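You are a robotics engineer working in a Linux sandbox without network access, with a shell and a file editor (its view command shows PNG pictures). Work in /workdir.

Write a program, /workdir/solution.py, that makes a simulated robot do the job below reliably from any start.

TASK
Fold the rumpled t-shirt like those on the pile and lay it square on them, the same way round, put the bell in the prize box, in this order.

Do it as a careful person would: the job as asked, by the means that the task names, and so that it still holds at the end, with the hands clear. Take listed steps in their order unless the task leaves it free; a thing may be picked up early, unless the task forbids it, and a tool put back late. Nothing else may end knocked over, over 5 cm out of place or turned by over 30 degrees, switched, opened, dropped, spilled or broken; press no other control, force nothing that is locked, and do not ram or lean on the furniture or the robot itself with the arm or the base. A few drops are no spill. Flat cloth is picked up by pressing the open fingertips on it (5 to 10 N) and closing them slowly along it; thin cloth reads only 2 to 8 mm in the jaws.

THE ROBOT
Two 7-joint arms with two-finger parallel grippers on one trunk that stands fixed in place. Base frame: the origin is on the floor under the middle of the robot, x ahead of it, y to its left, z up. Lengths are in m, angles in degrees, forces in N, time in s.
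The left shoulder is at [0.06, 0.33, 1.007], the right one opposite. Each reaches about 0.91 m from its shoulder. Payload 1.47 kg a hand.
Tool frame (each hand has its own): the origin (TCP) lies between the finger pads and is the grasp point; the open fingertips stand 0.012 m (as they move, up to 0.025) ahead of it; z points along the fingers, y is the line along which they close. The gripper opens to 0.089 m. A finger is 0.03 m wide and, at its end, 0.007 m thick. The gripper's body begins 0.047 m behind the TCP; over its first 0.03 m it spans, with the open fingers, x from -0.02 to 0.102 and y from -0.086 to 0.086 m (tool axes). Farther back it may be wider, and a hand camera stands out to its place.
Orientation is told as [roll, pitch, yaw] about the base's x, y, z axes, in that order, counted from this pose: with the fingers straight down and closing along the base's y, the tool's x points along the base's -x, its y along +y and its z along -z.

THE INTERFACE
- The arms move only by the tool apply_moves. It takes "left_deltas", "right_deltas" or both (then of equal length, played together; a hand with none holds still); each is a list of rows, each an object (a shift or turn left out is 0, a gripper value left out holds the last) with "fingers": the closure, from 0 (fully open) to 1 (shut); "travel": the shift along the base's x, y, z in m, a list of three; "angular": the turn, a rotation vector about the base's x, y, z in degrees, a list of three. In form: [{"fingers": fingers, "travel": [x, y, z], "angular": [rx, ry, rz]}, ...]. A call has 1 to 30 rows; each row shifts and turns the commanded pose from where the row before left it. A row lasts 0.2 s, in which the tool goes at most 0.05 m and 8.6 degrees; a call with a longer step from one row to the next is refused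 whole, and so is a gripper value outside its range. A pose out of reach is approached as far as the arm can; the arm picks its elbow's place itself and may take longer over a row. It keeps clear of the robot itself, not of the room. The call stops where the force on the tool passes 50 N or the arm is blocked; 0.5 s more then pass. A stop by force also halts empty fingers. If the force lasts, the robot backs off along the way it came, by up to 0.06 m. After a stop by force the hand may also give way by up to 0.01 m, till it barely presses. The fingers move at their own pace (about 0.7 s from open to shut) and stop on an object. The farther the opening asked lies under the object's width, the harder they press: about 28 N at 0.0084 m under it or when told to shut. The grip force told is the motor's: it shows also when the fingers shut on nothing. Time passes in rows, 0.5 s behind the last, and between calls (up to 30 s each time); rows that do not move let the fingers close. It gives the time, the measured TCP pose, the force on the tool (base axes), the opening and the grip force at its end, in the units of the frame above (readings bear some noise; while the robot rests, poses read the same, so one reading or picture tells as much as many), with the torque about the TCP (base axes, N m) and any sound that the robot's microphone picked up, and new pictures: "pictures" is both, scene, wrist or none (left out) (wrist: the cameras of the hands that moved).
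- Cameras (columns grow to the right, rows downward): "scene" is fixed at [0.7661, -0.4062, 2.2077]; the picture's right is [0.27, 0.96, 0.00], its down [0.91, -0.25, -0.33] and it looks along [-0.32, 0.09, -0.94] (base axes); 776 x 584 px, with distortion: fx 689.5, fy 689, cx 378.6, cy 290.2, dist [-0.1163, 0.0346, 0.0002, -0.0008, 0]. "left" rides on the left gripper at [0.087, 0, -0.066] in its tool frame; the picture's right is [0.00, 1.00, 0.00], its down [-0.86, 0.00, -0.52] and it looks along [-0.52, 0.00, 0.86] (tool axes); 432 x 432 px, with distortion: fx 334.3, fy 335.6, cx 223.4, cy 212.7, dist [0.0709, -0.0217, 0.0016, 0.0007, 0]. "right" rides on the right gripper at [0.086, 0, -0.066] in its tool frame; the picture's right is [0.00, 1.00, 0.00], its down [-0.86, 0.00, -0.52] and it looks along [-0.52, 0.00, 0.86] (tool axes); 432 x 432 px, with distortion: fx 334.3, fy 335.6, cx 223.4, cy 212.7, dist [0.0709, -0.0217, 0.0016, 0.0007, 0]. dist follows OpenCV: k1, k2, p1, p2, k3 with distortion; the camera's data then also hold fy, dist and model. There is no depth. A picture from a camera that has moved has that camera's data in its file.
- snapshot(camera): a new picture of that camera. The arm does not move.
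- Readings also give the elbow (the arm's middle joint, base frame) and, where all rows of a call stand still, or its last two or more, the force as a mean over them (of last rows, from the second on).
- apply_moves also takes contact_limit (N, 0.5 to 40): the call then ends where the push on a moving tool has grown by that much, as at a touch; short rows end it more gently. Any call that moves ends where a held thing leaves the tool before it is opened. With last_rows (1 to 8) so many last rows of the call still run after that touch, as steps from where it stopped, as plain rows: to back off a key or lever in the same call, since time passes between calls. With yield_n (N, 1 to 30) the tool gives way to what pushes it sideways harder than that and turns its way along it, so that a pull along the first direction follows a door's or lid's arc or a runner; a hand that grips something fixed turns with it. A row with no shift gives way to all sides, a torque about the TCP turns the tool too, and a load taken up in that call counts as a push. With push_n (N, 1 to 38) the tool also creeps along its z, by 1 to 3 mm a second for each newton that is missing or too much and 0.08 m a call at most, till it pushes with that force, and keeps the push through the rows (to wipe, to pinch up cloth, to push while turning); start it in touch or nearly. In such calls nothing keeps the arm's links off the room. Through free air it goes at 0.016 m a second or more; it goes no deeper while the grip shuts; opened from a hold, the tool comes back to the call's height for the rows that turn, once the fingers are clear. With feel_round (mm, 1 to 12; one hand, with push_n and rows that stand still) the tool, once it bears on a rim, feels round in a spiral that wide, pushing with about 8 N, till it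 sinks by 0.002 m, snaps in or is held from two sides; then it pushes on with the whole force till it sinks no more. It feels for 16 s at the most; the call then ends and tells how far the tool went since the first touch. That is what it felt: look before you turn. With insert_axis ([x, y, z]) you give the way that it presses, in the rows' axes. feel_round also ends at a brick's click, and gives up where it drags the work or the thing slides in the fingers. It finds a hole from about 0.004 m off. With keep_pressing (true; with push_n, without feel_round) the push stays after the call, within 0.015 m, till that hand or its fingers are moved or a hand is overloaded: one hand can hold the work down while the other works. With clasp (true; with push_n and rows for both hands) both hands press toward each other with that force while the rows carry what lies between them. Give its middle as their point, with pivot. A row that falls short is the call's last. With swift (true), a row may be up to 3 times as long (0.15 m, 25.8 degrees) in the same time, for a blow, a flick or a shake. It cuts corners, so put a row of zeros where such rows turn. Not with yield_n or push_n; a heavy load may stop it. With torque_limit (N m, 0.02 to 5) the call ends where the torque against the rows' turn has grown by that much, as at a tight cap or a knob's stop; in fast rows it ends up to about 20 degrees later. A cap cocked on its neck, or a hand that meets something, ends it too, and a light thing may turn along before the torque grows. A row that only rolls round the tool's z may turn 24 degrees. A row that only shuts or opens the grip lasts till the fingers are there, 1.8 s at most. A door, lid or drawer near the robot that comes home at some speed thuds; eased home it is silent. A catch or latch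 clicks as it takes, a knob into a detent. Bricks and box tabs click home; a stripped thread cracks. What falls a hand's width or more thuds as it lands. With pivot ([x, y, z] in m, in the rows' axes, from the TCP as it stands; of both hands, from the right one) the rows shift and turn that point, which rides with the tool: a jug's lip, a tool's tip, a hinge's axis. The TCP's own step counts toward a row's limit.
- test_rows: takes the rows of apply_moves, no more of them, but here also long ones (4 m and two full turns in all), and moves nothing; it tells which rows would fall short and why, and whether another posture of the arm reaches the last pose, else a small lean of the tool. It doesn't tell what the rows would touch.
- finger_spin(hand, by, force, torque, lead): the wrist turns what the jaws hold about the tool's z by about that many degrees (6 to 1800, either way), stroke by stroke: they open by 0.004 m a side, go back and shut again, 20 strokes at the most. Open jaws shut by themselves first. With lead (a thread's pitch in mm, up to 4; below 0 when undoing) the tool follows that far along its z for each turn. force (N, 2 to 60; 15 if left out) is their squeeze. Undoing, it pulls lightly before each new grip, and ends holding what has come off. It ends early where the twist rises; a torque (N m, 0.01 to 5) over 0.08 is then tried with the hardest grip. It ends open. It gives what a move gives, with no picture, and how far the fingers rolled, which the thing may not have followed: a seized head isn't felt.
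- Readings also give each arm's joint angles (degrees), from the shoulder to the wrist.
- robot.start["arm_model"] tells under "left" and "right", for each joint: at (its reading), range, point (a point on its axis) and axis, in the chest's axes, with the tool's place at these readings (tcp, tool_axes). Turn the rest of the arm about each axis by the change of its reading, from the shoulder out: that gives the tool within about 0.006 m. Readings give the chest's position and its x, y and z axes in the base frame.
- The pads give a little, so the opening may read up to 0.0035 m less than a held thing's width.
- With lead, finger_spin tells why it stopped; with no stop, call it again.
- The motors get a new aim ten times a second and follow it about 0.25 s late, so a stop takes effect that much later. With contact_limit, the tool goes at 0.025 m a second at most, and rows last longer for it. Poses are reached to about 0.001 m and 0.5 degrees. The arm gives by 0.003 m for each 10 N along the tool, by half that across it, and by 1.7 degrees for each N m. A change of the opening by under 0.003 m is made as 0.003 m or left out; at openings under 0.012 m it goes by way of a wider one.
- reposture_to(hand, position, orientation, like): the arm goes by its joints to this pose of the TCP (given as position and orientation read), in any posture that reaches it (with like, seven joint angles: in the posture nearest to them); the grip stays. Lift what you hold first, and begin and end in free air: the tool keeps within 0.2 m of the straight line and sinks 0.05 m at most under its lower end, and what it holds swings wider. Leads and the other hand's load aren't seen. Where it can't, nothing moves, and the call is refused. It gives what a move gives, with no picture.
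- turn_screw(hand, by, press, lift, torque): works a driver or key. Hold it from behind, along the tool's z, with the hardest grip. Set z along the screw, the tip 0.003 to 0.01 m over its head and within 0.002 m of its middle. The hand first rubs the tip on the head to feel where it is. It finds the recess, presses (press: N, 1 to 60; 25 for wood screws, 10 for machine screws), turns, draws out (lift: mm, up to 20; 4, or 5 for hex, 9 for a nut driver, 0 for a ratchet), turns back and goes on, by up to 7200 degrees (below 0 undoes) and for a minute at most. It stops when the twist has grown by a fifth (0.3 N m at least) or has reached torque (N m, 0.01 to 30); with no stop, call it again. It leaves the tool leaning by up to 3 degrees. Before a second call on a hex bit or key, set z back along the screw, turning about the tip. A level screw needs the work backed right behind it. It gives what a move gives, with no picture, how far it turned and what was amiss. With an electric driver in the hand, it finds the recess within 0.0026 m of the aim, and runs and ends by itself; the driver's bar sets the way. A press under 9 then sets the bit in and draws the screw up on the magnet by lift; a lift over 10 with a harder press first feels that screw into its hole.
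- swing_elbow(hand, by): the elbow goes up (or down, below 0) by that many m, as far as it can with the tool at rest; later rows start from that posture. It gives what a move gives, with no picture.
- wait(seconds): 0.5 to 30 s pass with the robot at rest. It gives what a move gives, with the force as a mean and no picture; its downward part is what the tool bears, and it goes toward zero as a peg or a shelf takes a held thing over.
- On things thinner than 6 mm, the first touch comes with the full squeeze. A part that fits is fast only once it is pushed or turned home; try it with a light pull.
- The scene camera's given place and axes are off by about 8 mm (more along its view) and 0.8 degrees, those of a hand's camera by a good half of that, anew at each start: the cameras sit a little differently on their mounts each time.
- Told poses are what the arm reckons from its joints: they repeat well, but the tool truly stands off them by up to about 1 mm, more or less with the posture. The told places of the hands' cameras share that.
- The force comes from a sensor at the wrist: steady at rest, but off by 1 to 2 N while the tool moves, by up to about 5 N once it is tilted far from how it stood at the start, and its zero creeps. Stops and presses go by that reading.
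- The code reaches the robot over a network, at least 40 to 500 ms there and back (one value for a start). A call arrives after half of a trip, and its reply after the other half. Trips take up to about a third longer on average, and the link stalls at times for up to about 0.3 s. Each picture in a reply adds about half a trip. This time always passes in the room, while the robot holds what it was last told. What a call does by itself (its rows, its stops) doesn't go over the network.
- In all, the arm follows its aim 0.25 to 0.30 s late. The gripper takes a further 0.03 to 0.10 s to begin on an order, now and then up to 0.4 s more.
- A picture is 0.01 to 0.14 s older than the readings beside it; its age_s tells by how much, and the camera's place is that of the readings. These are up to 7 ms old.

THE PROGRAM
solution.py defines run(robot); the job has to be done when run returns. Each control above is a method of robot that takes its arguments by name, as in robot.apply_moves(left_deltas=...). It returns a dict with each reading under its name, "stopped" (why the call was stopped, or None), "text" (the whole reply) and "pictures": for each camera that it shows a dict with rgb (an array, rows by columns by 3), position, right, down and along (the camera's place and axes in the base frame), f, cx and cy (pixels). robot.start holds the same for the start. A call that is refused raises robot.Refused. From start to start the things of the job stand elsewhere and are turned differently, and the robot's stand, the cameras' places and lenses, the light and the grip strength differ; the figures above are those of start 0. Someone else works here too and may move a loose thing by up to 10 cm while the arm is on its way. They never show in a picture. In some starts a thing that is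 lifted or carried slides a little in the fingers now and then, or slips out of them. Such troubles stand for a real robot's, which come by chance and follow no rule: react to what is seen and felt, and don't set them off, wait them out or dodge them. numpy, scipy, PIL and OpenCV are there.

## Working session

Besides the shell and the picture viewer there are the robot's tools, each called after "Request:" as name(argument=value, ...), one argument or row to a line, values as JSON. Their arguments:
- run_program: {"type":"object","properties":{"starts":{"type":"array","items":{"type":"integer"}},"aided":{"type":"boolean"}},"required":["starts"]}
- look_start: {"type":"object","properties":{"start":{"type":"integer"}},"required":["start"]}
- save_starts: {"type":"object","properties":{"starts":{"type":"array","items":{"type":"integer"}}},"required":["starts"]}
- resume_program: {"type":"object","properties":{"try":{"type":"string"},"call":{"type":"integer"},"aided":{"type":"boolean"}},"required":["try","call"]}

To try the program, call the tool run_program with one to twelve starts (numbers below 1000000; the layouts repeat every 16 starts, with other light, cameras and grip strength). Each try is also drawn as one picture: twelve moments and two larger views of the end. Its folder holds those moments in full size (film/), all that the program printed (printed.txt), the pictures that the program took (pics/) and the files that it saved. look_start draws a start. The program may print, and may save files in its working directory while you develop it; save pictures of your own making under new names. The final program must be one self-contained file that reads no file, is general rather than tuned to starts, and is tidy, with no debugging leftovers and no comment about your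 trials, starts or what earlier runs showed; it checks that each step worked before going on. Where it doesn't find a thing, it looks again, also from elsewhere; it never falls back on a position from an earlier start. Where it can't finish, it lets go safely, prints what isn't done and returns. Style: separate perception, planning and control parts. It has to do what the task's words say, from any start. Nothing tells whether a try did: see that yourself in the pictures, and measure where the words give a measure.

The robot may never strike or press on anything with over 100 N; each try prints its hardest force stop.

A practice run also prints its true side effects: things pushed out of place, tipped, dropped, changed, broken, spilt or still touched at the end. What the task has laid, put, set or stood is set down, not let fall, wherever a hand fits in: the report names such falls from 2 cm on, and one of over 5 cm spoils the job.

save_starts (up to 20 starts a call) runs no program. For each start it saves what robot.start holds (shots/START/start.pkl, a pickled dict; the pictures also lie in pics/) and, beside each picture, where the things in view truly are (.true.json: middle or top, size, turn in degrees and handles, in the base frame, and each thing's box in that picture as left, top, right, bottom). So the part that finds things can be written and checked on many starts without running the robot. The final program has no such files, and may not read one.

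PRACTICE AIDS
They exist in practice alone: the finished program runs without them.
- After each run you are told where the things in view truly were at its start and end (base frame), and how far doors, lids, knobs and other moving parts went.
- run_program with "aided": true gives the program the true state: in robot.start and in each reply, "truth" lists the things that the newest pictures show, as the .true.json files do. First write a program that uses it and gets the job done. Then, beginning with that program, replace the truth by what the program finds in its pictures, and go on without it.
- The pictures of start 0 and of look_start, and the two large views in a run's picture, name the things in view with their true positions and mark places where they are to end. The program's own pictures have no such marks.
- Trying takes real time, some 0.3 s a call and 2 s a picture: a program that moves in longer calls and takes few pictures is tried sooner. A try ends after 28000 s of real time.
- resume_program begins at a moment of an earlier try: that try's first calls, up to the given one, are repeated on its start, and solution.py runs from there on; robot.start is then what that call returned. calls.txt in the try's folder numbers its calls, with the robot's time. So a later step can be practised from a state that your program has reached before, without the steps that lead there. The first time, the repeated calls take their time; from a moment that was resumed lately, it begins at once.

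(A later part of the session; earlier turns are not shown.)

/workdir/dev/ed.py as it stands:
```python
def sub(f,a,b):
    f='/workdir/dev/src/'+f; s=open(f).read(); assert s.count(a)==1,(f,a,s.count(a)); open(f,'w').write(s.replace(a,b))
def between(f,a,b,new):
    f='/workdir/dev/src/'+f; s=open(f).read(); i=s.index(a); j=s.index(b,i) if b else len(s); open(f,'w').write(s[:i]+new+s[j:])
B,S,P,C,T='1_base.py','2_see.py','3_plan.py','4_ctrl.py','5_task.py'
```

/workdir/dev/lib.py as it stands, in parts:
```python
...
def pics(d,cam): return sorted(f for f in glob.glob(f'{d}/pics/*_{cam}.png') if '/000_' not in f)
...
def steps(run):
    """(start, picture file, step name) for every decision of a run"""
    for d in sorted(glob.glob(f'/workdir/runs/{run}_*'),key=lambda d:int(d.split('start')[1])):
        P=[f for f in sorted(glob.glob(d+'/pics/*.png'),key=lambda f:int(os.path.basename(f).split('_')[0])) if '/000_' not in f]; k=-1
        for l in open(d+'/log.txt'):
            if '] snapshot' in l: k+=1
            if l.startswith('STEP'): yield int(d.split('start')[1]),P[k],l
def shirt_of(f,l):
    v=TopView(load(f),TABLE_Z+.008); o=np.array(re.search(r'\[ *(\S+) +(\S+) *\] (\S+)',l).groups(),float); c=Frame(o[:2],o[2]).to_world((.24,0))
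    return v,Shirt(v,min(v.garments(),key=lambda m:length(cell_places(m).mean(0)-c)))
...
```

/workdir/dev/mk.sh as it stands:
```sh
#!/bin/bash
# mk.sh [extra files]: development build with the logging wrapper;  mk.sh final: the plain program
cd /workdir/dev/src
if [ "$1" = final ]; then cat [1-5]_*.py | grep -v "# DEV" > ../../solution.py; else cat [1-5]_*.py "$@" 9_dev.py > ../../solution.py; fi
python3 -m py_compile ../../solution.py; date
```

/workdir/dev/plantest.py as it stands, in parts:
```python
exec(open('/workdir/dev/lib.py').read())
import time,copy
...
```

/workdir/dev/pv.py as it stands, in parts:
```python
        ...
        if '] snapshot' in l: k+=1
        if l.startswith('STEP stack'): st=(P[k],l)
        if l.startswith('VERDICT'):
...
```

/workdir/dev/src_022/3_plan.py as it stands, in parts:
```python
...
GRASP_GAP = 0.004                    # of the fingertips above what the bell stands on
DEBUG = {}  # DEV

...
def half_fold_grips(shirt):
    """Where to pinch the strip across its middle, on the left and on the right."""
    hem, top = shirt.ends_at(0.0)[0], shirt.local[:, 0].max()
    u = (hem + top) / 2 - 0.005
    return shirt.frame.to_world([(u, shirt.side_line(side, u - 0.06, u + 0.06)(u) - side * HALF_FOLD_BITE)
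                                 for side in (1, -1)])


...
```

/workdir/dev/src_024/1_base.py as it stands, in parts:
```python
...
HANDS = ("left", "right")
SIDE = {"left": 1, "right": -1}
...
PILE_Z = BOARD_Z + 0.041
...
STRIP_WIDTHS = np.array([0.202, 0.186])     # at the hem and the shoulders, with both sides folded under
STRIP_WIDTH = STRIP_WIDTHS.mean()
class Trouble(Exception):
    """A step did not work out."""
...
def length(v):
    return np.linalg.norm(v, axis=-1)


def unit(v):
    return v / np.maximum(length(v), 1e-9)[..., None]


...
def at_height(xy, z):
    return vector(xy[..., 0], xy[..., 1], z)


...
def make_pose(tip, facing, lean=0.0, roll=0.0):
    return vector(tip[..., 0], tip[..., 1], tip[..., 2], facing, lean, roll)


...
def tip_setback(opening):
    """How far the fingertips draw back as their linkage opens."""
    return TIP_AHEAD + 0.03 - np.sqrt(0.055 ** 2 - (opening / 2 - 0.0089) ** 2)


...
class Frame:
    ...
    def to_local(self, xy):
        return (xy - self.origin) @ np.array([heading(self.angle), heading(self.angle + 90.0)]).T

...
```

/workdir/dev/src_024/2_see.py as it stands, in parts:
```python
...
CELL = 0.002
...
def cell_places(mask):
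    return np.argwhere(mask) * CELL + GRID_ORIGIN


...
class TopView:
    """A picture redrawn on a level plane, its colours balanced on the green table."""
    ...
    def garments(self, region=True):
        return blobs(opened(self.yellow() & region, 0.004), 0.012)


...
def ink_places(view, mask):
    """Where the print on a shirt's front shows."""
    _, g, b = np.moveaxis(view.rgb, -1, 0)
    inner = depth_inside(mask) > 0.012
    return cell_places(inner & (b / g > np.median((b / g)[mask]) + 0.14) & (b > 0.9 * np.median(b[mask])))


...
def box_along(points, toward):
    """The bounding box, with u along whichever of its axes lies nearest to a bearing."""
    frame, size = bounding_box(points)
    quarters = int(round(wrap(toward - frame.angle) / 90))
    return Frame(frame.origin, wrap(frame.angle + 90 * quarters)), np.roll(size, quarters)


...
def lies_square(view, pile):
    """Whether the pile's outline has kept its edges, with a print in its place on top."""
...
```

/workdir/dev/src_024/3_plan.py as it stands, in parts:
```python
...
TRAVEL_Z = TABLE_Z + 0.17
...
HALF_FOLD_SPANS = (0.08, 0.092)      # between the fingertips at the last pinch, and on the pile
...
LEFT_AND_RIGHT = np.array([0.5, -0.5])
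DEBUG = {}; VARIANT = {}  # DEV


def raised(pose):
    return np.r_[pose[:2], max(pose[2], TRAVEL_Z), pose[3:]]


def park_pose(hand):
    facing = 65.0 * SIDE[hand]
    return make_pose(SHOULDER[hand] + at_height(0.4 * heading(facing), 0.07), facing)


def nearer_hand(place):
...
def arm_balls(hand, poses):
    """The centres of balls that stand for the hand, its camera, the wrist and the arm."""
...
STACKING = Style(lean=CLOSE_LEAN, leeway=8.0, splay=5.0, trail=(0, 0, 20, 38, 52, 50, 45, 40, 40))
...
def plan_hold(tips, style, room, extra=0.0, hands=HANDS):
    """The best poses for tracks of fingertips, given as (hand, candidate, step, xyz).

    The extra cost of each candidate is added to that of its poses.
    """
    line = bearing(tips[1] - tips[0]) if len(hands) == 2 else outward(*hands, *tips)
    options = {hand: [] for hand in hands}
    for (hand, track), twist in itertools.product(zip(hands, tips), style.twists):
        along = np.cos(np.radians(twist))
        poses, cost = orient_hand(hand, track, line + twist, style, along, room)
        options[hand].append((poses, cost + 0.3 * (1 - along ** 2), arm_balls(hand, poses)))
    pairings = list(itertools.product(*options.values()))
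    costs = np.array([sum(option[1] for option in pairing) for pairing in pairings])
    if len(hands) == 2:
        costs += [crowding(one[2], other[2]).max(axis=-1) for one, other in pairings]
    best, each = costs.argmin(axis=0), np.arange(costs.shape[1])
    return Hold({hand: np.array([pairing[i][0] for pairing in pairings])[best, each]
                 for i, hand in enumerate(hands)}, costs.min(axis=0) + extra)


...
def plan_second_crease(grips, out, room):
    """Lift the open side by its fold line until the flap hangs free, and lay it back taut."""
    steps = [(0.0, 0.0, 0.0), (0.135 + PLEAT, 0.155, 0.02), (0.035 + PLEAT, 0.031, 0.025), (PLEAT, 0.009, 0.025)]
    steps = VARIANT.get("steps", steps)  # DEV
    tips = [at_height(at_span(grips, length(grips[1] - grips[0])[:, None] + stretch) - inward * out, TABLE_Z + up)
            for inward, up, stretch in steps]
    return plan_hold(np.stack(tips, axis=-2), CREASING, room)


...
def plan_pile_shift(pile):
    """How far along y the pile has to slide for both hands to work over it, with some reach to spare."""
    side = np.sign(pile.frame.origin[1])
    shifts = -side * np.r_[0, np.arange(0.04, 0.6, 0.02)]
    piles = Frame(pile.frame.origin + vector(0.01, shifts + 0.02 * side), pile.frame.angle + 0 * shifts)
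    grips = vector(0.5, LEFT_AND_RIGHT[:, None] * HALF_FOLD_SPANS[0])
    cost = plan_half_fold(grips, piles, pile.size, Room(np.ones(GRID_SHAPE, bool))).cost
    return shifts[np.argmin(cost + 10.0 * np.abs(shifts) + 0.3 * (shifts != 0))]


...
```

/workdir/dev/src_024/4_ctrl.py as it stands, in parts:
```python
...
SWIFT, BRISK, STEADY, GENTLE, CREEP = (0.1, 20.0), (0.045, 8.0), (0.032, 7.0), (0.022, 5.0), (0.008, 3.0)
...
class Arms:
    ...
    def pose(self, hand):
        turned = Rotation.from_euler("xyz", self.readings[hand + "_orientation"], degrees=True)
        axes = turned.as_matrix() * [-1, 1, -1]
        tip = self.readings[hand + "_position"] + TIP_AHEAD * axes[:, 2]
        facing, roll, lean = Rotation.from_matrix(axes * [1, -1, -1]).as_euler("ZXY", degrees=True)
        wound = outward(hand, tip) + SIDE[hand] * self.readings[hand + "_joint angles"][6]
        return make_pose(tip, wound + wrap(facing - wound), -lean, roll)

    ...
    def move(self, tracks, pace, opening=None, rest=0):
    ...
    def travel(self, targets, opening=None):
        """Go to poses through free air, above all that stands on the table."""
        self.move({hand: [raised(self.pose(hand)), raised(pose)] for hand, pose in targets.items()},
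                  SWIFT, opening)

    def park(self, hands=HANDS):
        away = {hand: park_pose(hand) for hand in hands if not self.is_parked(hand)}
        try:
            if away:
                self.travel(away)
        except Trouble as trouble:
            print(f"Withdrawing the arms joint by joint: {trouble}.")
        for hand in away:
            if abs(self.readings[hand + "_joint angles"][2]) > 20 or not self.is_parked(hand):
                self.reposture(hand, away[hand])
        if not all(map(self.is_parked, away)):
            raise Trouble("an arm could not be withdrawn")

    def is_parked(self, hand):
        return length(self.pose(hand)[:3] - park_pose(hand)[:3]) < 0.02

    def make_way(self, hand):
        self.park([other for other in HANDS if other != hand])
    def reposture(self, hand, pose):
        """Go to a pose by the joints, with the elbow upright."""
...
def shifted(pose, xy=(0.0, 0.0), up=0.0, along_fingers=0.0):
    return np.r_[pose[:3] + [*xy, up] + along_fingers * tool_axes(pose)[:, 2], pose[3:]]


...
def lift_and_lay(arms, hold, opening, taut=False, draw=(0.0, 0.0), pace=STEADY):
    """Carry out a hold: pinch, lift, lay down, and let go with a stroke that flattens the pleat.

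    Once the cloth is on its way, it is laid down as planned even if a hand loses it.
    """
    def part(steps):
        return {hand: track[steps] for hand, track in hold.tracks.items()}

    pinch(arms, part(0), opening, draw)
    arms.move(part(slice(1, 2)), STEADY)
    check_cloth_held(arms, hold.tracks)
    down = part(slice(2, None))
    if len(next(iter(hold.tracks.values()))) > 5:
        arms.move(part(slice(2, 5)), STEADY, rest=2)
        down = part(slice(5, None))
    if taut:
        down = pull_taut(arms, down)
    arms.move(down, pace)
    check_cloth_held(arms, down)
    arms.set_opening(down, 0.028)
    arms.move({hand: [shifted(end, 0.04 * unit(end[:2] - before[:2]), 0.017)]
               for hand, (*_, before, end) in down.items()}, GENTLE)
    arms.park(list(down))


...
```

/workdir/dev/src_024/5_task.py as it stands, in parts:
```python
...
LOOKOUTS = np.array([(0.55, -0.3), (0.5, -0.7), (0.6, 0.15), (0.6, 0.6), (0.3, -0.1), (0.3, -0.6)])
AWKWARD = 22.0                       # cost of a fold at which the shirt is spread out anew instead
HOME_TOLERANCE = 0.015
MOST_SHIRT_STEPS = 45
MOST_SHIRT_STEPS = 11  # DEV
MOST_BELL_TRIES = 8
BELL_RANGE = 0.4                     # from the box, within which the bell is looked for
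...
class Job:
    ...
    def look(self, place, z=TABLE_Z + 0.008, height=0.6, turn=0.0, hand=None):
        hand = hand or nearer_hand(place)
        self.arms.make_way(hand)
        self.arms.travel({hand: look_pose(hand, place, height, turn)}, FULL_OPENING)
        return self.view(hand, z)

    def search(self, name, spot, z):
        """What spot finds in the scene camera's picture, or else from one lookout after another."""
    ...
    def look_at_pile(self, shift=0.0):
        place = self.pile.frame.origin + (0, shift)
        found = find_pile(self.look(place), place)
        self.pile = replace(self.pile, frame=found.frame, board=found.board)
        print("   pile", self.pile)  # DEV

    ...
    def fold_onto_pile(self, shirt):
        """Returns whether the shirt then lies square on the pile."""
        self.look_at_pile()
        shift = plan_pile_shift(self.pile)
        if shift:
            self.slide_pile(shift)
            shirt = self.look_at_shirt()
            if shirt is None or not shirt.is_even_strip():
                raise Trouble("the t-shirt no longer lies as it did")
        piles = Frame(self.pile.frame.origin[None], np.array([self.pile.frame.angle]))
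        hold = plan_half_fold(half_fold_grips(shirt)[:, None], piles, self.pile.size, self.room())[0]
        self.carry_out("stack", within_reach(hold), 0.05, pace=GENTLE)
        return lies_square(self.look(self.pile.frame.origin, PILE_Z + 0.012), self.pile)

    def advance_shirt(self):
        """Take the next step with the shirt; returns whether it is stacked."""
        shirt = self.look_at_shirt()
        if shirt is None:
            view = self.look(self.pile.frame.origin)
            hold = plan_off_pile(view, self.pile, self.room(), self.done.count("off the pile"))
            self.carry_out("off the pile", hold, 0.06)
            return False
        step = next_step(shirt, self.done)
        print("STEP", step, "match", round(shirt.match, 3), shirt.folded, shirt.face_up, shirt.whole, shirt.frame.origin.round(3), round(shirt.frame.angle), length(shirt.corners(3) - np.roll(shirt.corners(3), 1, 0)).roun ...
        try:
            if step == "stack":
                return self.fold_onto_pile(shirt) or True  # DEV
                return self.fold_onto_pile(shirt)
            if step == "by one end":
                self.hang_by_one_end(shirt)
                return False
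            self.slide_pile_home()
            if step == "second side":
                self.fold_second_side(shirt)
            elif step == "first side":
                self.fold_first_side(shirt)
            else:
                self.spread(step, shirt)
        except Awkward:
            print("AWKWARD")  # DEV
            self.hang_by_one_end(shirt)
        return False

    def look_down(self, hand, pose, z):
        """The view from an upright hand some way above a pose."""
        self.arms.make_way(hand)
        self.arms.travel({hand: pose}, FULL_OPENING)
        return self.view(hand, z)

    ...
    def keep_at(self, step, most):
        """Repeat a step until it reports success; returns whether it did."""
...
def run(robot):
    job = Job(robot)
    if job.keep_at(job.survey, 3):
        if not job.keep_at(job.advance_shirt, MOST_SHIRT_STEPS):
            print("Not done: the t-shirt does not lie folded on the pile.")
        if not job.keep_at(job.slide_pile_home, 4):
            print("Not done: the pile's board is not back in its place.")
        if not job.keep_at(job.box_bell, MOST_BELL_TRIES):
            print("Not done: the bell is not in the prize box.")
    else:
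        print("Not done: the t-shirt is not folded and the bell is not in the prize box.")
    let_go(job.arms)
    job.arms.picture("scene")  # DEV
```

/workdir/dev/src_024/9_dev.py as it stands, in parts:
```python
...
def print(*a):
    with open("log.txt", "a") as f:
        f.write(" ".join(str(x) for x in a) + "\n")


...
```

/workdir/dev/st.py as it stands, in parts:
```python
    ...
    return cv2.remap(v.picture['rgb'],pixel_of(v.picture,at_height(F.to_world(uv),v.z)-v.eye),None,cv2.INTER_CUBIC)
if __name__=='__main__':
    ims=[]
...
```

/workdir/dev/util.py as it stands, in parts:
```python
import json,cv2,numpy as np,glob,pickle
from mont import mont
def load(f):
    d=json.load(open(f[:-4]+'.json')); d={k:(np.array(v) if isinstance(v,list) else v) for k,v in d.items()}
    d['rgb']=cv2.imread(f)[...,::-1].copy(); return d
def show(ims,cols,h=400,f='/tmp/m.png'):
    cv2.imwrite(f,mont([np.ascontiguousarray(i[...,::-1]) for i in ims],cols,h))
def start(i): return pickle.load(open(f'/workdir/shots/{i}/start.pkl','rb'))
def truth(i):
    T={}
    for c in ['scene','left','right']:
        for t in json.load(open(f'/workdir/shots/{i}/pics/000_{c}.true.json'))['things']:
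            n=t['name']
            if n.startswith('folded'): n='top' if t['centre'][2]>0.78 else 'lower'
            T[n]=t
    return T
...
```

```bash
cd /workdir/dev && cat > q.py <<'E'
# q.py RUN..: packet quality per VERDICT picture
exec(open('/workdir/dev/lib.py').read())
def quality(f,z=.815):
    v=TopView(load(f),z); m=min(v.garments(),key=lambda m:length(cell_places(m).mean(0)-v.eye[:2]-[.07,0])); p=cell_places(m)
    F,s=box_along(p,0); l=F.to_local(p); ink=F.to_local(ink_places(v,m))
    W=[np.ptp(l[abs(l[:,0]-u)<.003,1])*1000 for u in (-.09,-.045,0,.045,.075)]
    pk=[l[(l[:,1]*sd>.02)&(l[:,1]*sd<.085)] for sd in (1,-1)]; pk=[q[q[:,0]>q[:,0].max()-.003,1].mean() for q in pk]
    b=ink[(ink[:,0]>-.075)&(ink[:,0]<.03)]
    return f"size {s[0]*1000:.0f}x{s[1]*1000:.0f} fill {m.sum()*CELL**2/s.prod():.2f} W "+' '.join(f'{w:.0f}' for w in W)+f" collar w{(pk[0]-pk[1])*1000:.0f} o{np.mean(pk)*1000:+.0f} bike w{np.ptp(np.percentile(b[:,1],[1,99]))*1000:.0f} o{np.mean(np.percentile(b[:,1],[1,99]))*1000:+.0f}"
if __name__=='__main__':
  for run in sys.argv[1:]:
    out=[]
    for d in sorted(glob.glob(f'/workdir/runs/{run}_*'),key=lambda d:int(d.split('start')[1])):
        P=[f for f in sorted(glob.glob(d+'/pics/*.png'),key=lambda f:int(os.path.basename(f).split('_')[0])) if '/000_' not in f]; k=-1; n=d.split('start')[1]; var=''
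        for l in open(d+'/log.txt'):
            if '] snapshot' in l: k+=1
            if 'TRUTH' in l: t=eval(l[l.index('{'):])
            if l.startswith(' VAR'): var=l[5:].strip()
            if l.startswith('STEP stack'): th=re.search(r'\] (\S+)',l)[1]
            if l.startswith('VERDICT'): out.append(f"{var} {n} th{th:>3} {quality(P[k])} top {globals().get('t',{}).get('top_z')}")
    print('\n'.join(sorted(out)))
E
python3 q.py 024; python3 - <<'E'
exec(open('/workdir/dev/q.py').read().split("if __name")[0])
for s in (48,49,50): print('pile',quality(pics(f'/workdir/runs/024_start{s}','right')[3],.79) if 0 else quality(pics(f'/workdir/runs/024_start{s}','right')[2],.79))
E
```

```text
 48 th  2 size 247x219 fill 0.87 W 190 196 204 210 216 collar w101 o-0 bike w116 o+4 top 0.837
 49 th-79 size 243x232 fill 0.88 W 194 204 220 228 230 collar w118 o+4 bike w120 o-0 top 0.836
 50 th 11 size 250x222 fill 0.87 W 189 195 205 217 221 collar w107 o-2 bike w118 o-0 top 0.839
 52 th-70 size 255x215 fill 0.90 W 195 197 205 211 213 collar w111 o-2 bike w119 o-2 top 0.834
 54 th 19 size 247x221 fill 0.86 W 186 195 211 219 220 collar w105 o-5 bike w116 o+5 top 0.837
 55 th-68 size 244x208 fill 0.89 W 186 192 196 202 208 collar w105 o+2 bike w117 o+2 top 0.839
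 57 th -1 size 250x202 fill 0.89 W 187 191 195 199 201 collar w114 o-6 bike w116 o+3 top 0.843
 58 th-68 size 243x223 fill 0.90 W 194 205 214 220 221 collar w113 o-13 bike w121 o-7 top 0.836
 59 th  1 size 247x201 fill 0.91 W 181 189 197 199 199 collar w89 o-9 bike w109 o+1 top 0.841
 61 th-80 size 242x221 fill 0.88 W 184 194 204 216 220 collar w130 o-6 bike w118 o-1 top 0.835
 62 th-69 size 255x222 fill 0.87 W 197 199 209 219 219 collar w102 o-12 bike w116 o-3 top 0.837
 63 th-72 size 253x218 fill 0.88 W 192 200 208 216 216 collar w113 o-9 bike w120 o+5 top 0.831
pile size 237x213 fill 0.90 W 196 204 210 210 208 collar w96 o+3 bike w124 o+5
pile size 236x208 fill 0.90 W 190 200 206 206 206 collar w100 o+5 bike w122 o+8
pile size 234x210 fill 0.91 W 194 200 208 208 206 collar w102 o+6 bike w121 o+6
```

```bash
cd /workdir/dev && python3 - <<'E'
exec(open('ed.py').read())
sub(T,"AWKWARD = 22.0 ","AWKWARD = 45.0 ")
sub(T,"MOST_SHIRT_STEPS = 45\nMOST_SHIRT_STEPS = 11  # DEV\n","MOST_STACKINGS = 3\nMOST_SHIRT_STEPS = 28                # for each stacking\n")
sub(T,'''        """Returns whether the shirt then lies square on the pile."""
        self.look_at_pile()''','''        self.look_at_pile()''')
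sub(T,'''        return lies_square(self.look(self.pile.frame.origin, PILE_Z + 0.012), self.pile)

    def advance_shirt(self):
        """Take the next step with the shirt; returns whether it is stacked."""''','''
    def advance_shirt(self):
        """Take the next step with the shirt; returns whether that laid it on the pile."""''')
sub(T,'''                return self.fold_onto_pile(shirt) or True  # DEV
                return self.fold_onto_pile(shirt)
''','''                self.fold_onto_pile(shirt)
                return True
''')
sub(T,'''    def look_down(self''','''    def inspect_pile(self):
        return lies_square(self.look(self.pile.frame.origin, PILE_Z + 0.012), self.pile)

    def stack_shirt(self):
        """Fold the shirt onto the pile, and again if it does not lie square; returns whether it does."""
        for _ in range(MOST_STACKINGS):
            if not self.keep_at(self.advance_shirt, MOST_SHIRT_STEPS):
                break
            if self.keep_at(self.inspect_pile, 2):
                return True
        return False

    def look_down(self''')
sub(T,"if not job.keep_at(job.advance_shirt, MOST_SHIRT_STEPS):","if not job.stack_shirt():")
sub(P,"np.arange(0.04, 0.6, 0.02)","np.arange(0.04, 0.7, 0.02)")
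sub(P,"/ 2 - 0.008","/ 2 - 0.005")
sub(P,'''    steps = VARIANT.get("steps", steps)  # DEV\n''','')
sub(P,"DEBUG = {}; VARIANT = {}  # DEV","DEBUG = {}  # DEV")
sub(P,'''def raised(pose):
    return np.r_[pose[:2], max(pose[2], TRAVEL_Z), pose[3:]]
''','''def raised(pose):
    return np.maximum(pose, [-np.inf, -np.inf, TRAVEL_Z, -np.inf, -np.inf, -np.inf])


def stroke_end(track):
    """Where a hand goes on to as it lets go at the end of its track, which flattens the pleat."""
    way = unit(track[..., -1, :2] - track[..., -2, :2])
    return track[..., -1, :] + make_pose(at_height(0.04 * way, 0.017), 0.0)
''')
sub(P,'''        options[hand].append((poses, cost + 0.3 * (1 - along ** 2), arm_balls(hand, poses)))''','''        passed = np.concatenate([poses, raised(stroke_end(poses))[:, None]], axis=1)
        options[hand].append((poses, cost + 0.3 * (1 - along ** 2), arm_balls(hand, passed)))''')
sub(C,'''    arms.move({hand: [shifted(end, 0.04 * unit(end[:2] - before[:2]), 0.017)]
               for hand, (*_, before, end) in down.items()}, GENTLE)''','''    arms.move({hand: [stroke_end(track)] for hand, track in down.items()}, GENTLE)''')
sub(C,"pinch, lift, lay down, and let go with a stroke that flattens the pleat.","pinch, lift, lay down and let go.")
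E
(python3 plantest.py v 0 1 2 3 4 5 6 7 > /tmp/a.txt & python3 plantest.py v 8 9 10 11 12 13 14 15 > /tmp/b.txt; wait); cat /tmp/a.txt /tmp/b.txt | grep -v '^      '; grep -A4 '^4 ' /tmp/a.txt; grep -h "hold by the hem" ../runs/024_start5[29]/log.txt
```

```text
0 (0.554, -0.728) slid 0.4 dir-90,0 [0.5 0.2 1.9] th0 sd1 1.5 ->10 [0.  0.9 0.1 0.4] 14 21
1 (0.6, -0.35) slid 0.08 dir-90,0 [0.5 0.2 1.7] th-45 sd-1 2.1 ->-80 [0.1 0.4 0.  1.6] 13 21
2 (0.607, -0.656) slid 0.38 dir-90,0 [0.2 0.  2.4] th0 sd1 2.3 ->-20 [0.1 0.6 0.2 1.5] 14 21
3 (0.548, -0.402) slid 0.06 dir-90,0 [0.3 0.1 1.2] th-45 sd-1 1.4 ->0 [0.  0.8 0.  0.6] 13 18
4 (0.554, -0.111) slid 0.0 dir-90,0 [2.1 1.3 9.5] th-30 sd-1 46.8 ->20 [ 3.2 33.7  2.8  7.1] 10 15
5 (0.545, -0.489) slid 0.14 dir-90,0 [0.1 0.  1.3] th-45 sd-1 3.0 ->0 [0.  0.8 0.  2.1] 10 15
6 (0.555, -0.64) slid 0.32 dir-90,0 [0.1 0.  1.8] th-15 sd-1 1.3 ->0 [0.1 0.8 0.  0.4] 9 14
7 (0.656, -0.419) slid 0.22 dir-90,0 [0.4 0.1 3.4] th0 sd1 2.5 ->90 [0.5 0.2 0.  1.8] 9 15
8 (0.6, -0.55) slid 0.28 dir-90,0 [0.1 0.  2.2] th0 sd-1 0.7 ->30 [0.3 0.2 0.  0.2] 12 19
9 (0.555, -0.314) slid 0.0 dir-90,0 [0.6 0.2 1.2] th-45 sd-1 3.8 ->-70 [0.1 0.4 0.  3.3] 14 21
10 (0.647, -0.306) slid 0.08 dir-90,0 [0.9 0.3 3.4] th-60 sd-1 3.9 ->-80 [0.2 0.9 0.  2.8] 14 21
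11 (0.547, -0.365) slid 0.04 dir-90,0 [0.4 0.1 1.2] th-45 sd-1 3.1 ->-10 [1.1 0.9 0.1 1. ] 12 18
12 (0.601, -0.248) slid 0.0 dir-90,0 [1.1 0.5 1.7] th-45 sd-1 3.4 ->-80 [0.3 1.1 0.  2. ] 10 16
13 (0.646, -0.409) slid 0.18 dir-90,0 [0.4 0.1 3.3] th0 sd1 4.5 ->90 [0.2 0.2 0.  4.1] 10 15
14 (0.651, -0.323) slid 0.1 dir-90,0 [0.8 0.3 4.2] th0 sd-1 5.6 ->-80 [0.3 3.7 0.  1.6] 10 15
15 (0.604, -0.245) slid 0.0 dir-90,0 [1.1 0.5 1.7] th-45 sd-1 3.6 ->-80 [0.4 1.1 0.  2.1] 9 15
4 (0.554, -0.111) slid 0.0 dir-90,0 [2.1 1.3 9.5] th-30 sd-1 46.8 ->20 [ 3.2 33.7  2.8  7.1] 10 15
      l (0.40,0.44;86,0,0) (0.86,0.28;64,20,-49) (0.41,0.55;28,0,-0)      r (0.47,0.15;54,0,0) (0.72,0.02;32,33,-24) (0.25,0.27;-12,0,0)  gaps 173:01 173:01 191:21 189:21 176:41 108:83 72:93 c=9.5
      l (0.67,0.12;-11,0,0) (0.71,0.57;-1,17,0) (0.84,0.22;28,15,-8)      r (0.34,0.31;-96,0,0) (0.29,0.42;-53,20,28) (0.41,0.07;-28,0,0)  gaps 32:84 -19:73 -27:72 -24:71 -18:71 93:73 119:63 c=46.8
      l (0.78,0.39;15,2,0) (0.84,0.25;26,17,-8) (0.79,0.37;17,5,-1)      r (0.35,0.23;-42,0,0) (0.40,0.09;-31,-0,-0) (0.35,0.21;-42,-0,-0)  gaps 36:73 107:73 57:73 47:73 c=2.8
      l (0.58,0.26;118,-22,0) (0.70,-0.05;127,-27,-52) (0.44,-0.08;143,-27,-40)      r (0.61,0.18;67,34,0) (0.71,-0.14;80,39,-52) (0.45,-0.17;74,39,-40)  gaps 64:01 86:01 86:01 90:01 93:01 93:01 93:01 93:01 93:01 c=7.1
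   hold by the hem 1.47 {'left': [[0.44, 0.52, 0.74, 84.13, 0.0, 0.0], [0.85, 0.2, 1.22, 45.0, 27.31, -45.37], [0.48, 0.58, 0.75, 45.0, -0.0, 0.0]], 'right': [[0.41, 0.22, 0.74, 84.13, 0.0, 0.0], [0.64, -0.01, 1.22, 45.0, 25.33, -7.85], [0.26, 0.36, 0.75, 45.0, 0.98, 0.54]]}
   hold by the hem 1.14 {'left': [[0.4, 0.23, 0.74, 90.87, 0.0, 0.0], [0.81, 0.01, 1.22, 30.0, 28.82, -47.7], [0.55, 0.47, 0.75, 30.0, -0.0, -0.0]], 'right': [[0.4, -0.08, 0.74, 90.87, 0.0, 0.0], [0.54, -0.15, 1.22, 30.0, 4.53, -0.73], [0.27, 0.31, 0.75, 30.0, 0.0, 0.0]]}
```

```bash
cd /workdir/dev && python3 - <<'E'
exec(open('ed.py').read())
between(P,"def raised(pose):","def park_pose",'''def raised(pose):
    return np.r_[pose[:2], max(pose[2], TRAVEL_Z), pose[3:]]


''')
sub(P,'''        passed = np.concatenate([poses, raised(stroke_end(poses))[:, None]], axis=1)
        options[hand].append((poses, cost + 0.3 * (1 - along ** 2), arm_balls(hand, passed)))''','''        options[hand].append((poses, cost + 0.3 * (1 - along ** 2), arm_balls(hand, poses)))''')
sub(C,'''    arms.move({hand: [stroke_end(track)] for hand, track in down.items()}, GENTLE)''','''    arms.move({hand: [shifted(end, 0.04 * unit(end[:2] - before[:2]), 0.017)]
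               for hand, (*_, before, end) in down.items()}, GENTLE)''')
sub(C,"pinch, lift, lay down and let go.","pinch, lift, lay down, and let go with a stroke that flattens the pleat.")
between(C,"    def park(self, hands=HANDS):","    def is_parked",'''    def park(self, hands=HANDS):
        """Withdraw the hands in turn, since one that reaches across may be under the other arm."""
        for hand in sorted(hands, key=lambda each: -SIDE[each] * self.pose(each)[1]):
            if not self.is_parked(hand):
                self.withdraw(hand)
        if not all(map(self.is_parked, hands)):
            raise Trouble("an arm could not be withdrawn")

    def withdraw(self, hand):
        try:
            self.travel({hand: park_pose(hand)})
        except Trouble as trouble:
            print(f"Withdrawing the {hand} arm by its joints: {trouble}.")
        if abs(self.readings[hand + "_joint angles"][2]) > 20 or not self.is_parked(hand):
            self.reposture(hand, park_pose(hand))

''')
E
cat > exp/v1.py <<'E'


_plain = run
def run(robot):
    global STRIP_WIDTHS, STRIP_WIDTH, HALF_FOLD_SPANS, lies_square, MOST_SHIRT_STEPS, MOST_STACKINGS
    H = {0:(.58,.052),1:(.767,.396),2:(.654,.045),4:(.6,.616),6:(.673,.083),7:(.786,.292),9:(.672,.492),10:(.659,.442),11:(.694,.368),13:(.661,.381),14:(.774,.467),15:(.676,.445)}
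    c = [t["centre"][:2] for t in robot.start["truth"] if t["name"] == "yellow t-shirt"][0]
    L = min(H, key=lambda k: length(np.subtract(H[k], c)))
    V = {"A": ((.21, .19), 5.0, (.086, .1)), "B": ((.216, .18), 1.0, (.08, .094)), "C": ((.212, .186), 3.0, (.08, .1))}
    k = {0:"B",2:"C",6:"A",11:"B",9:"C",1:"B",4:"A",7:"C",10:"A",13:"A",14:"B",15:"C"}[L]
    def use(k):
        global STRIP_WIDTHS, STRIP_WIDTH, HALF_FOLD_SPANS
        w, STACKING.splay, HALF_FOLD_SPANS = V[k]; STRIP_WIDTHS = np.array(w); STRIP_WIDTH = STRIP_WIDTHS.mean(); print(" VAR", k)
    use(k); real = lies_square; seen = []
    def lies_square(view, pile):
        seen.append(real(view, pile)); use("BCA"["ABC".index(k)]); return len(seen) > 2
    MOST_SHIRT_STEPS, MOST_STACKINGS = 16, 2
    _plain(robot)
E
python3 fake.py 2>&1 | cut -c1-150 | tail -4; ./mk.sh ../exp/v1.py
```

```text
   below [ 0.248 -0.3  ] [ 0.251 -0.3  ]
Trying again: the bell is not between the fingers.
Not done: the bell is not in the prize box.
sim time 318.20000000000005
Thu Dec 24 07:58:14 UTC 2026
```

Request:
run_program(
  starts=[64,65,66,68,70,71,73,74,75,77,78,79],
  aided=true,
)

```text
start 64: the program ran to its end; ended at 1181 s after 386 calls; force stops 0; side effects: none; picture: runs/025_start64/film.png
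truly, at the start (base frame, m): yellow t-shirt middle [0.58, 0.052, 0.775], its own corners (two of the hem, then the upper outer ends) [[0.515, 0.043, 0.741], [0.576, 0.077, 0.741], [0.682, 0.017, 0.741], [0.594, 0.009, 0.741]], the middle of its top edge [0.59, 0.027, 0.816], 17% lying open; bell middle [0.301, -0.515, 0.754], turned 15.0 degrees; club box top [0.304, -0.769, 0.761], turned -92.0 degrees; prize box middle [0.304, -0.769, 0.774], turned -92.0 degrees; red reflector middle [0.313, -0.814, 0.772], turned -6.0 degrees; prize board middle [0.306, -0.706, 0.748], turned -92.0 degrees
truly, at the end (base frame, m): yellow t-shirt middle [0.563, -0.069, 0.745], its own corners (two of the hem, then the upper outer ends) [[0.584, 0.118, 0.752], [0.793, -0.056, 0.755], [0.623, -0.27, 0.741], [0.374, -0.019, 0.743]], the middle of its top edge [0.408, -0.213, 0.742], 83% lying open; bell middle [0.309, -0.757, 0.775], turned -47.0 degrees; club box top [0.304, -0.769, 0.761], turned -92.0 degrees; prize box middle [0.304, -0.769, 0.774], turned -92.0 degrees; red reflector middle [0.313, -0.814, 0.772], turned -6.0 degrees; prize board middle [0.306, -0.706, 0.748], turned -92.0 degrees

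start 65: the program ran to its end; ended at 903 s after 346 calls; force stops 0; side effects: none; picture: runs/025_start65/film.png
truly, at the start (base frame, m): yellow t-shirt middle [0.767, 0.396, 0.775], its own corners (two of the hem, then the upper outer ends) [[0.72, 0.351, 0.741], [0.75, 0.414, 0.741], [0.87, 0.428, 0.741], [0.804, 0.37, 0.741]], the middle of its top edge [0.79, 0.382, 0.816], 17% lying open; bell middle [0.39, -0.21, 0.773], turned 10.0 degrees; club box top [0.374, -0.394, 0.761], turned -88.0 degrees; prize board middle [0.371, -0.331, 0.748], turned -88.0 degrees; folded yellow t-shirt middle [0.595, -0.353, 0.788], turned -89.0 degrees; prize box middle [0.374, -0.394, 0.774], turned -88.0 degrees; folded yellow t-shirt middle [0.603, -0.348, 0.767], turned -91.0 degrees; red reflector middle [0.386, -0.438, 0.772], turned -2.0 degrees; t-shirt board middle [0.6, -0.35, 0.748], turned -90.0 degrees
truly, at the end (base frame, m): yellow t-shirt middle [0.593, -0.352, 0.812], its own corners (two of the hem, then the upper outer ends) [[0.717, -0.256, 0.818], [0.709, -0.408, 0.806], [0.659, -0.379, 0.813], [0.633, -0.332, 0.804]], the middle of its top edge [0.712, -0.346, 0.801], 29% lying open; bell middle [0.377, -0.386, 0.777], turned -97.0 degrees; club box top [0.374, -0.394, 0.761], turned -88.0 degrees; red reflector middle [0.386, -0.438, 0.772], turned -2.0 degrees

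start 66: the program ran to its end; ended at 682 s after 262 calls; force stops 0; side effects: none; picture: runs/025_start66/film.png
truly, at the start (base frame, m): yellow t-shirt middle [0.654, 0.045, 0.775], its own corners (two of the hem, then the upper outer ends) [[0.594, 0.019, 0.741], [0.644, 0.068, 0.741], [0.762, 0.039, 0.741], [0.68, 0.008, 0.741]], the middle of its top edge [0.671, 0.024, 0.816], 17% lying open; bell middle [0.298, -0.479, 0.759], turned 146.0 degrees; club box top [0.368, -0.7, 0.761], turned -87.0 degrees; prize board middle [0.365, -0.637, 0.748], turned -87.0 degrees; prize box middle [0.368, -0.7, 0.774], turned -87.0 degrees; folded yellow t-shirt middle [0.601, -0.659, 0.788], turned -88.0 degrees; red reflector middle [0.38, -0.744, 0.772], turned -1.0 degrees; folded yellow t-shirt middle [0.61, -0.654, 0.767], turned -91.0 degrees; t-shirt board middle [0.607, -0.656, 0.748], turned -89.0 degrees
truly, at the end (base frame, m): yellow t-shirt middle [0.469, -0.123, 0.751], its own corners (two of the hem, then the upper outer ends) [[0.408, 0.139, 0.752], [0.603, -0.011, 0.742], [0.448, -0.351, 0.743], [0.572, 0.032, 0.745]], the middle of its top edge [0.44, -0.197, 0.752], 44% lying open; bell middle [0.364, -0.683, 0.777], turned 131.0 degrees; club box top [0.368, -0.7, 0.761], turned -87.0 degrees; prize box middle [0.368, -0.7, 0.774], turned -87.0 degrees; red reflector middle [0.38, -0.745, 0.772], turned -1.0 degrees; prize board middle [0.365, -0.637, 0.748], turned -87.0 degrees
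truly, parts that move: light switch rocker turns from -7 (shut) to 7 (open) degrees: 7 at the start, 7 to 7 on the way, 7 at the end

start 68: the program ran to its end; ended at 841 s after 326 calls; force stops 0; side effects: none; picture: runs/025_start68/film.png
truly, at the start (base frame, m): yellow t-shirt middle [0.6, 0.616, 0.775], its own corners (two of the hem, then the upper outer ends) [[0.546, 0.579, 0.741], [0.586, 0.636, 0.741], [0.707, 0.629, 0.741], [0.632, 0.583, 0.741]], the middle of its top edge [0.62, 0.598, 0.816], 17% lying open; bell middle [0.282, 0.034, 0.773], turned -123.0 degrees; club box top [0.316, -0.122, 0.761], turned -93.0 degrees; prize board middle [0.319, -0.059, 0.748], turned -93.0 degrees; prize box middle [0.316, -0.122, 0.774], turned -93.0 degrees; folded yellow t-shirt middle [0.548, -0.114, 0.788], turned -83.0 degrees; red reflector middle [0.323, -0.167, 0.772], turned -7.0 degrees; folded yellow t-shirt middle [0.56, -0.104, 0.767], turned -85.0 degrees; t-shirt board middle [0.554, -0.111, 0.748], turned -84.0 degrees
truly, at the end (base frame, m): yellow t-shirt middle [0.536, -0.108, 0.814], its own corners (two of the hem, then the upper outer ends) [[0.648, 0.006, 0.809], [0.66, -0.155, 0.803], [0.578, -0.121, 0.809], [0.581, -0.079, 0.811]], the middle of its top edge [0.661, -0.106, 0.8], 29% lying open; bell middle [0.319, -0.106, 0.777], turned -94.0 degrees; club box top [0.316, -0.122, 0.761], turned -93.0 degrees

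start 70: the program ran to its end; ended at 1049 s after 377 calls; force stops 0; side effects: none; picture: runs/025_start70/film.png
truly, at the start (base frame, m): yellow t-shirt middle [0.673, 0.084, 0.775], its own corners (two of the hem, then the upper outer ends) [[0.613, 0.057, 0.741], [0.663, 0.106, 0.741], [0.781, 0.078, 0.741], [0.699, 0.046, 0.741]], the middle of its top edge [0.69, 0.062, 0.816], 17% lying open; bell middle [0.298, -0.492, 0.773], turned -127.0 degrees; club box top [0.33, -0.621, 0.761], turned -91.0 degrees; red reflector middle [0.339, -0.666, 0.772], turned -5.0 degrees; prize box middle [0.33, -0.621, 0.774], turned -91.0 degrees; prize board middle [0.331, -0.558, 0.748], turned -91.0 degrees
truly, at the end (base frame, m): yellow t-shirt middle [0.504, -0.019, 0.747], its own corners (two of the hem, then the upper outer ends) [[0.25, 0.045, 0.742], [0.256, -0.072, 0.742], [0.617, 0.005, 0.741], [0.61, -0.036, 0.745]], the middle of its top edge [0.725, -0.028, 0.742], 52% lying open; bell middle [0.326, -0.621, 0.777], turned -141.0 degrees; club box top [0.332, -0.622, 0.761], turned -93.0 degrees; red reflector middle [0.34, -0.668, 0.772], turned -7.0 degrees; prize box middle [0.332, -0.622, 0.774], turned -93.0 degrees; prize board middle [0.335, -0.559, 0.748], turned -93.0 degrees
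truly, parts that move: light switch rocker turns from -7 (shut) to 7 (open) degrees: 7 at the start, 7 to 7 on the way, 7 at the end

start 71: the program ran to its end; ended at 1065 s after 349 calls; force stops 0; side effects: none; picture: runs/025_start71/film.png
truly, at the start (base frame, m): yellow t-shirt middle [0.786, 0.292, 0.775], its own corners (two of the hem, then the upper outer ends) [[0.731, 0.256, 0.741], [0.772, 0.313, 0.741], [0.893, 0.304, 0.741], [0.817, 0.259, 0.741]], the middle of its top edge [0.806, 0.274, 0.816], 17% lying open; bell middle [0.457, -0.254, 0.773], turned 55.0 degrees; club box top [0.414, -0.434, 0.761], turned -94.0 degrees; prize board middle [0.419, -0.371, 0.748], turned -94.0 degrees
truly, at the end (base frame, m): yellow t-shirt middle [0.652, -0.417, 0.812], its own corners (two of the hem, then the upper outer ends) [[0.775, -0.331, 0.814], [0.776, -0.487, 0.8], [0.703, -0.459, 0.806], [0.697, -0.413, 0.817]], the middle of its top edge [0.771, -0.431, 0.8], 28% lying open; bell middle [0.421, -0.419, 0.777], turned -50.0 degrees; club box top [0.414, -0.434, 0.761], turned -94.0 degrees; red reflector middle [0.421, -0.48, 0.772], turned -8.0 degrees

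start 73: the program ran to its end; ended at 976 s after 346 calls; force stops 0; side effects: none; picture: runs/025_start73/film.png
truly, at the start (base frame, m): yellow t-shirt middle [0.672, 0.492, 0.775], its own corners (two of the hem, then the upper outer ends) [[0.611, 0.468, 0.741], [0.663, 0.515, 0.741], [0.78, 0.481, 0.741], [0.696, 0.453, 0.741]], the middle of its top edge [0.688, 0.47, 0.816], 17% lying open; bell middle [0.273, -0.196, 0.773], turned 142.0 degrees; club box top [0.321, -0.364, 0.761], turned -89.0 degrees; folded yellow t-shirt middle [0.55, -0.317, 0.788], turned -84.0 degrees; folded yellow t-shirt middle [0.562, -0.308, 0.767], turned -87.0 degrees; t-shirt board middle [0.555, -0.314, 0.748], turned -85.0 degrees; prize board middle [0.32, -0.301, 0.748], turned -89.0 degrees
truly, at the end (base frame, m): yellow t-shirt middle [0.545, -0.32, 0.81], its own corners (two of the hem, then the upper outer ends) [[0.66, -0.25, 0.807], [0.669, -0.382, 0.806], [0.581, -0.311, 0.813], [0.59, -0.287, 0.804]], the middle of its top edge [0.664, -0.317, 0.805], 29% lying open; bell middle [0.326, -0.342, 0.777], turned 45.0 degrees; club box top [0.321, -0.364, 0.761], turned -90.0 degrees; red reflector middle [0.331, -0.409, 0.772], turned -4.0 degrees; blue plug middle [0.505, -0.671, 0.746], turned 0.0 degrees
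truly, parts that move: light switch rocker turns from -7 (shut) to 7 (open) degrees: 7 at the start, 7 to 7 on the way, 7 at the end

start 74: the program ran to its end; ended at 967 s after 344 calls; force stops 0; side effects: none; picture: runs/025_start74/film.png
truly, at the start (base frame, m): yellow t-shirt middle [0.659, 0.442, 0.775], its own corners (two of the hem, then the upper outer ends) [[0.601, 0.411, 0.741], [0.647, 0.464, 0.741], [0.767, 0.442, 0.741], [0.687, 0.406, 0.741]], the middle of its top edge [0.677, 0.421, 0.816], 17% lying open; bell middle [0.383, -0.195, 0.773], turned 33.0 degrees; club box top [0.418, -0.337, 0.761], turned -93.0 degrees; prize board middle [0.422, -0.274, 0.748], turned -93.0 degrees; prize box middle [0.418, -0.337, 0.774], turned -93.0 degrees; folded yellow t-shirt middle [0.641, -0.309, 0.788], turned -86.0 degrees; red reflector middle [0.425, -0.382, 0.772], turned -7.0 degrees; folded yellow t-shirt middle [0.653, -0.301, 0.767], turned -88.0 degrees; t-shirt board middle [0.647, -0.306, 0.748], turned -87.0 degrees
truly, at the end (base frame, m): yellow t-shirt middle [0.636, -0.303, 0.81], its own corners (two of the hem, then the upper outer ends) [[0.768, -0.215, 0.814], [0.76, -0.398, 0.808], [0.687, -0.286, 0.804], [0.669, -0.306, 0.811]], the middle of its top edge [0.753, -0.3, 0.807], 30% lying open; bell middle [0.423, -0.316, 0.777], turned 96.0 degrees; club box top [0.418, -0.337, 0.761], turned -93.0 degrees
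truly, parts that move: light switch rocker turns from -7 (shut) to 7 (open) degrees: 7 at the start, 7 to 7 on the way, 7 at the end

start 75: the program ran to its end; ended at 795 s after 292 calls; force stops 0; side effects: none; picture: runs/025_start75/film.png
truly, at the start (base frame, m): yellow t-shirt middle [0.694, 0.368, 0.775], its own corners (two of the hem, then the upper outer ends) [[0.644, 0.326, 0.741], [0.678, 0.387, 0.741], [0.799, 0.392, 0.741], [0.729, 0.339, 0.741]], the middle of its top edge [0.716, 0.352, 0.816], 18% lying open; bell middle [0.312, -0.196, 0.773], turned -118.0 degrees; club box top [0.316, -0.374, 0.761], turned -92.0 degrees; prize board middle [0.318, -0.311, 0.748], turned -92.0 degrees; prize box middle [0.316, -0.374, 0.774], turned -92.0 degrees; folded yellow t-shirt middle [0.542, -0.368, 0.788], turned -85.0 degrees; red reflector middle [0.324, -0.419, 0.772], turned -6.0 degrees; folded yellow t-shirt middle [0.554, -0.36, 0.767], turned -88.0 degrees
truly, at the end (base frame, m): yellow t-shirt middle [0.536, -0.362, 0.811], its own corners (two of the hem, then the upper outer ends) [[0.647, -0.281, 0.811], [0.663, -0.421, 0.809], [0.568, -0.343, 0.803], [0.588, -0.375, 0.808]], the middle of its top edge [0.658, -0.372, 0.801], 29% lying open; bell middle [0.315, -0.355, 0.777], turned 122.0 degrees; club box top [0.316, -0.374, 0.761], turned -92.0 degrees; red reflector middle [0.324, -0.419, 0.772], turned -6.0 degrees

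start 77: the program ran to its end; ended at 1054 s after 396 calls; force stops 0; side effects: none; picture: runs/025_start77/film.png
truly, at the start (base frame, m): yellow t-shirt middle [0.661, 0.381, 0.775], its own corners (two of the hem, then the upper outer ends) [[0.599, 0.362, 0.741], [0.654, 0.405, 0.741], [0.767, 0.362, 0.741], [0.682, 0.341, 0.741]], the middle of its top edge [0.675, 0.357, 0.816], 17% lying open; bell middle [0.332, -0.312, 0.764], turned -58.0 degrees; club box top [0.425, -0.456, 0.761], turned -87.0 degrees; prize board middle [0.421, -0.394, 0.748], turned -87.0 degrees; prize box middle [0.425, -0.456, 0.774], turned -87.0 degrees; folded yellow t-shirt middle [0.641, -0.412, 0.788], turned -85.0 degrees; folded yellow t-shirt middle [0.653, -0.404, 0.767], turned -88.0 degrees; red reflector middle [0.437, -0.501, 0.772], turned -1.0 degrees; t-shirt board middle [0.646, -0.409, 0.748], turned -86.0 degrees
truly, at the end (base frame, m): yellow t-shirt middle [0.638, -0.407, 0.811], its own corners (two of the hem, then the upper outer ends) [[0.761, -0.317, 0.811], [0.767, -0.497, 0.81], [0.681, -0.397, 0.804], [0.666, -0.395, 0.829]], the middle of its top edge [0.754, -0.402, 0.806], 29% lying open; bell middle [0.42, -0.455, 0.777], turned -144.0 degrees; club box top [0.425, -0.456, 0.761], turned -87.0 degrees; red reflector middle [0.437, -0.501, 0.772], turned -1.0 degrees

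start 78: the program ran to its end; ended at 1009 s after 358 calls; force stops 0; side effects: none; picture: runs/025_start78/film.png
truly, at the start (base frame, m): yellow t-shirt middle [0.775, 0.467, 0.775], its own corners (two of the hem, then the upper outer ends) [[0.709, 0.467, 0.741], [0.775, 0.492, 0.741], [0.871, 0.418, 0.741], [0.783, 0.422, 0.741]], the middle of its top edge [0.781, 0.44, 0.816], 17% lying open; bell middle [0.327, -0.229, 0.759], turned -107.0 degrees; club box top [0.43, -0.377, 0.761], turned -85.0 degrees; prize board middle [0.425, -0.314, 0.748], turned -85.0 degrees; prize box middle [0.43, -0.377, 0.774], turned -85.0 degrees
truly, at the end (base frame, m): yellow t-shirt middle [0.639, -0.324, 0.812], its own corners (two of the hem, then the upper outer ends) [[0.765, -0.254, 0.807], [0.762, -0.379, 0.813], [0.667, -0.315, 0.803], [0.674, -0.357, 0.818]], the middle of its top edge [0.758, -0.321, 0.811], 28% lying open; bell middle [0.425, -0.366, 0.777], turned 166.0 degrees; club box top [0.43, -0.377, 0.761], turned -85.0 degrees

start 79: the program ran to its end; ended at 1117 s after 445 calls; force stops 0; side effects: none; picture: runs/025_start79/film.png
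truly, at the start (base frame, m): yellow t-shirt middle [0.676, 0.444, 0.775], its own corners (two of the hem, then the upper outer ends) [[0.618, 0.414, 0.741], [0.665, 0.466, 0.741], [0.784, 0.446, 0.741], [0.704, 0.409, 0.741]], the middle of its top edge [0.694, 0.424, 0.816], 17% lying open; bell middle [0.389, -0.053, 0.754], turned 176.0 degrees; club box top [0.366, -0.305, 0.761], turned -94.0 degrees; folded yellow t-shirt middle [0.598, -0.248, 0.788], turned -88.0 degrees; prize board middle [0.37, -0.242, 0.748], turned -94.0 degrees; folded yellow t-shirt middle [0.607, -0.243, 0.767], turned -91.0 degrees; t-shirt board middle [0.604, -0.246, 0.748], turned -89.0 degrees; prize box middle [0.366, -0.305, 0.774], turned -94.0 degrees
truly, at the end (base frame, m): yellow t-shirt middle [0.594, -0.253, 0.812], its own corners (two of the hem, then the upper outer ends) [[0.72, -0.237, 0.809], [0.702, -0.315, 0.812], [0.635, -0.237, 0.811], [0.632, -0.285, 0.818]], the middle of its top edge [0.711, -0.248, 0.814], 28% lying open; bell middle [0.389, -0.053, 0.754], turned 173.0 degrees; club box top [0.366, -0.305, 0.761], turned -94.0 degrees
```

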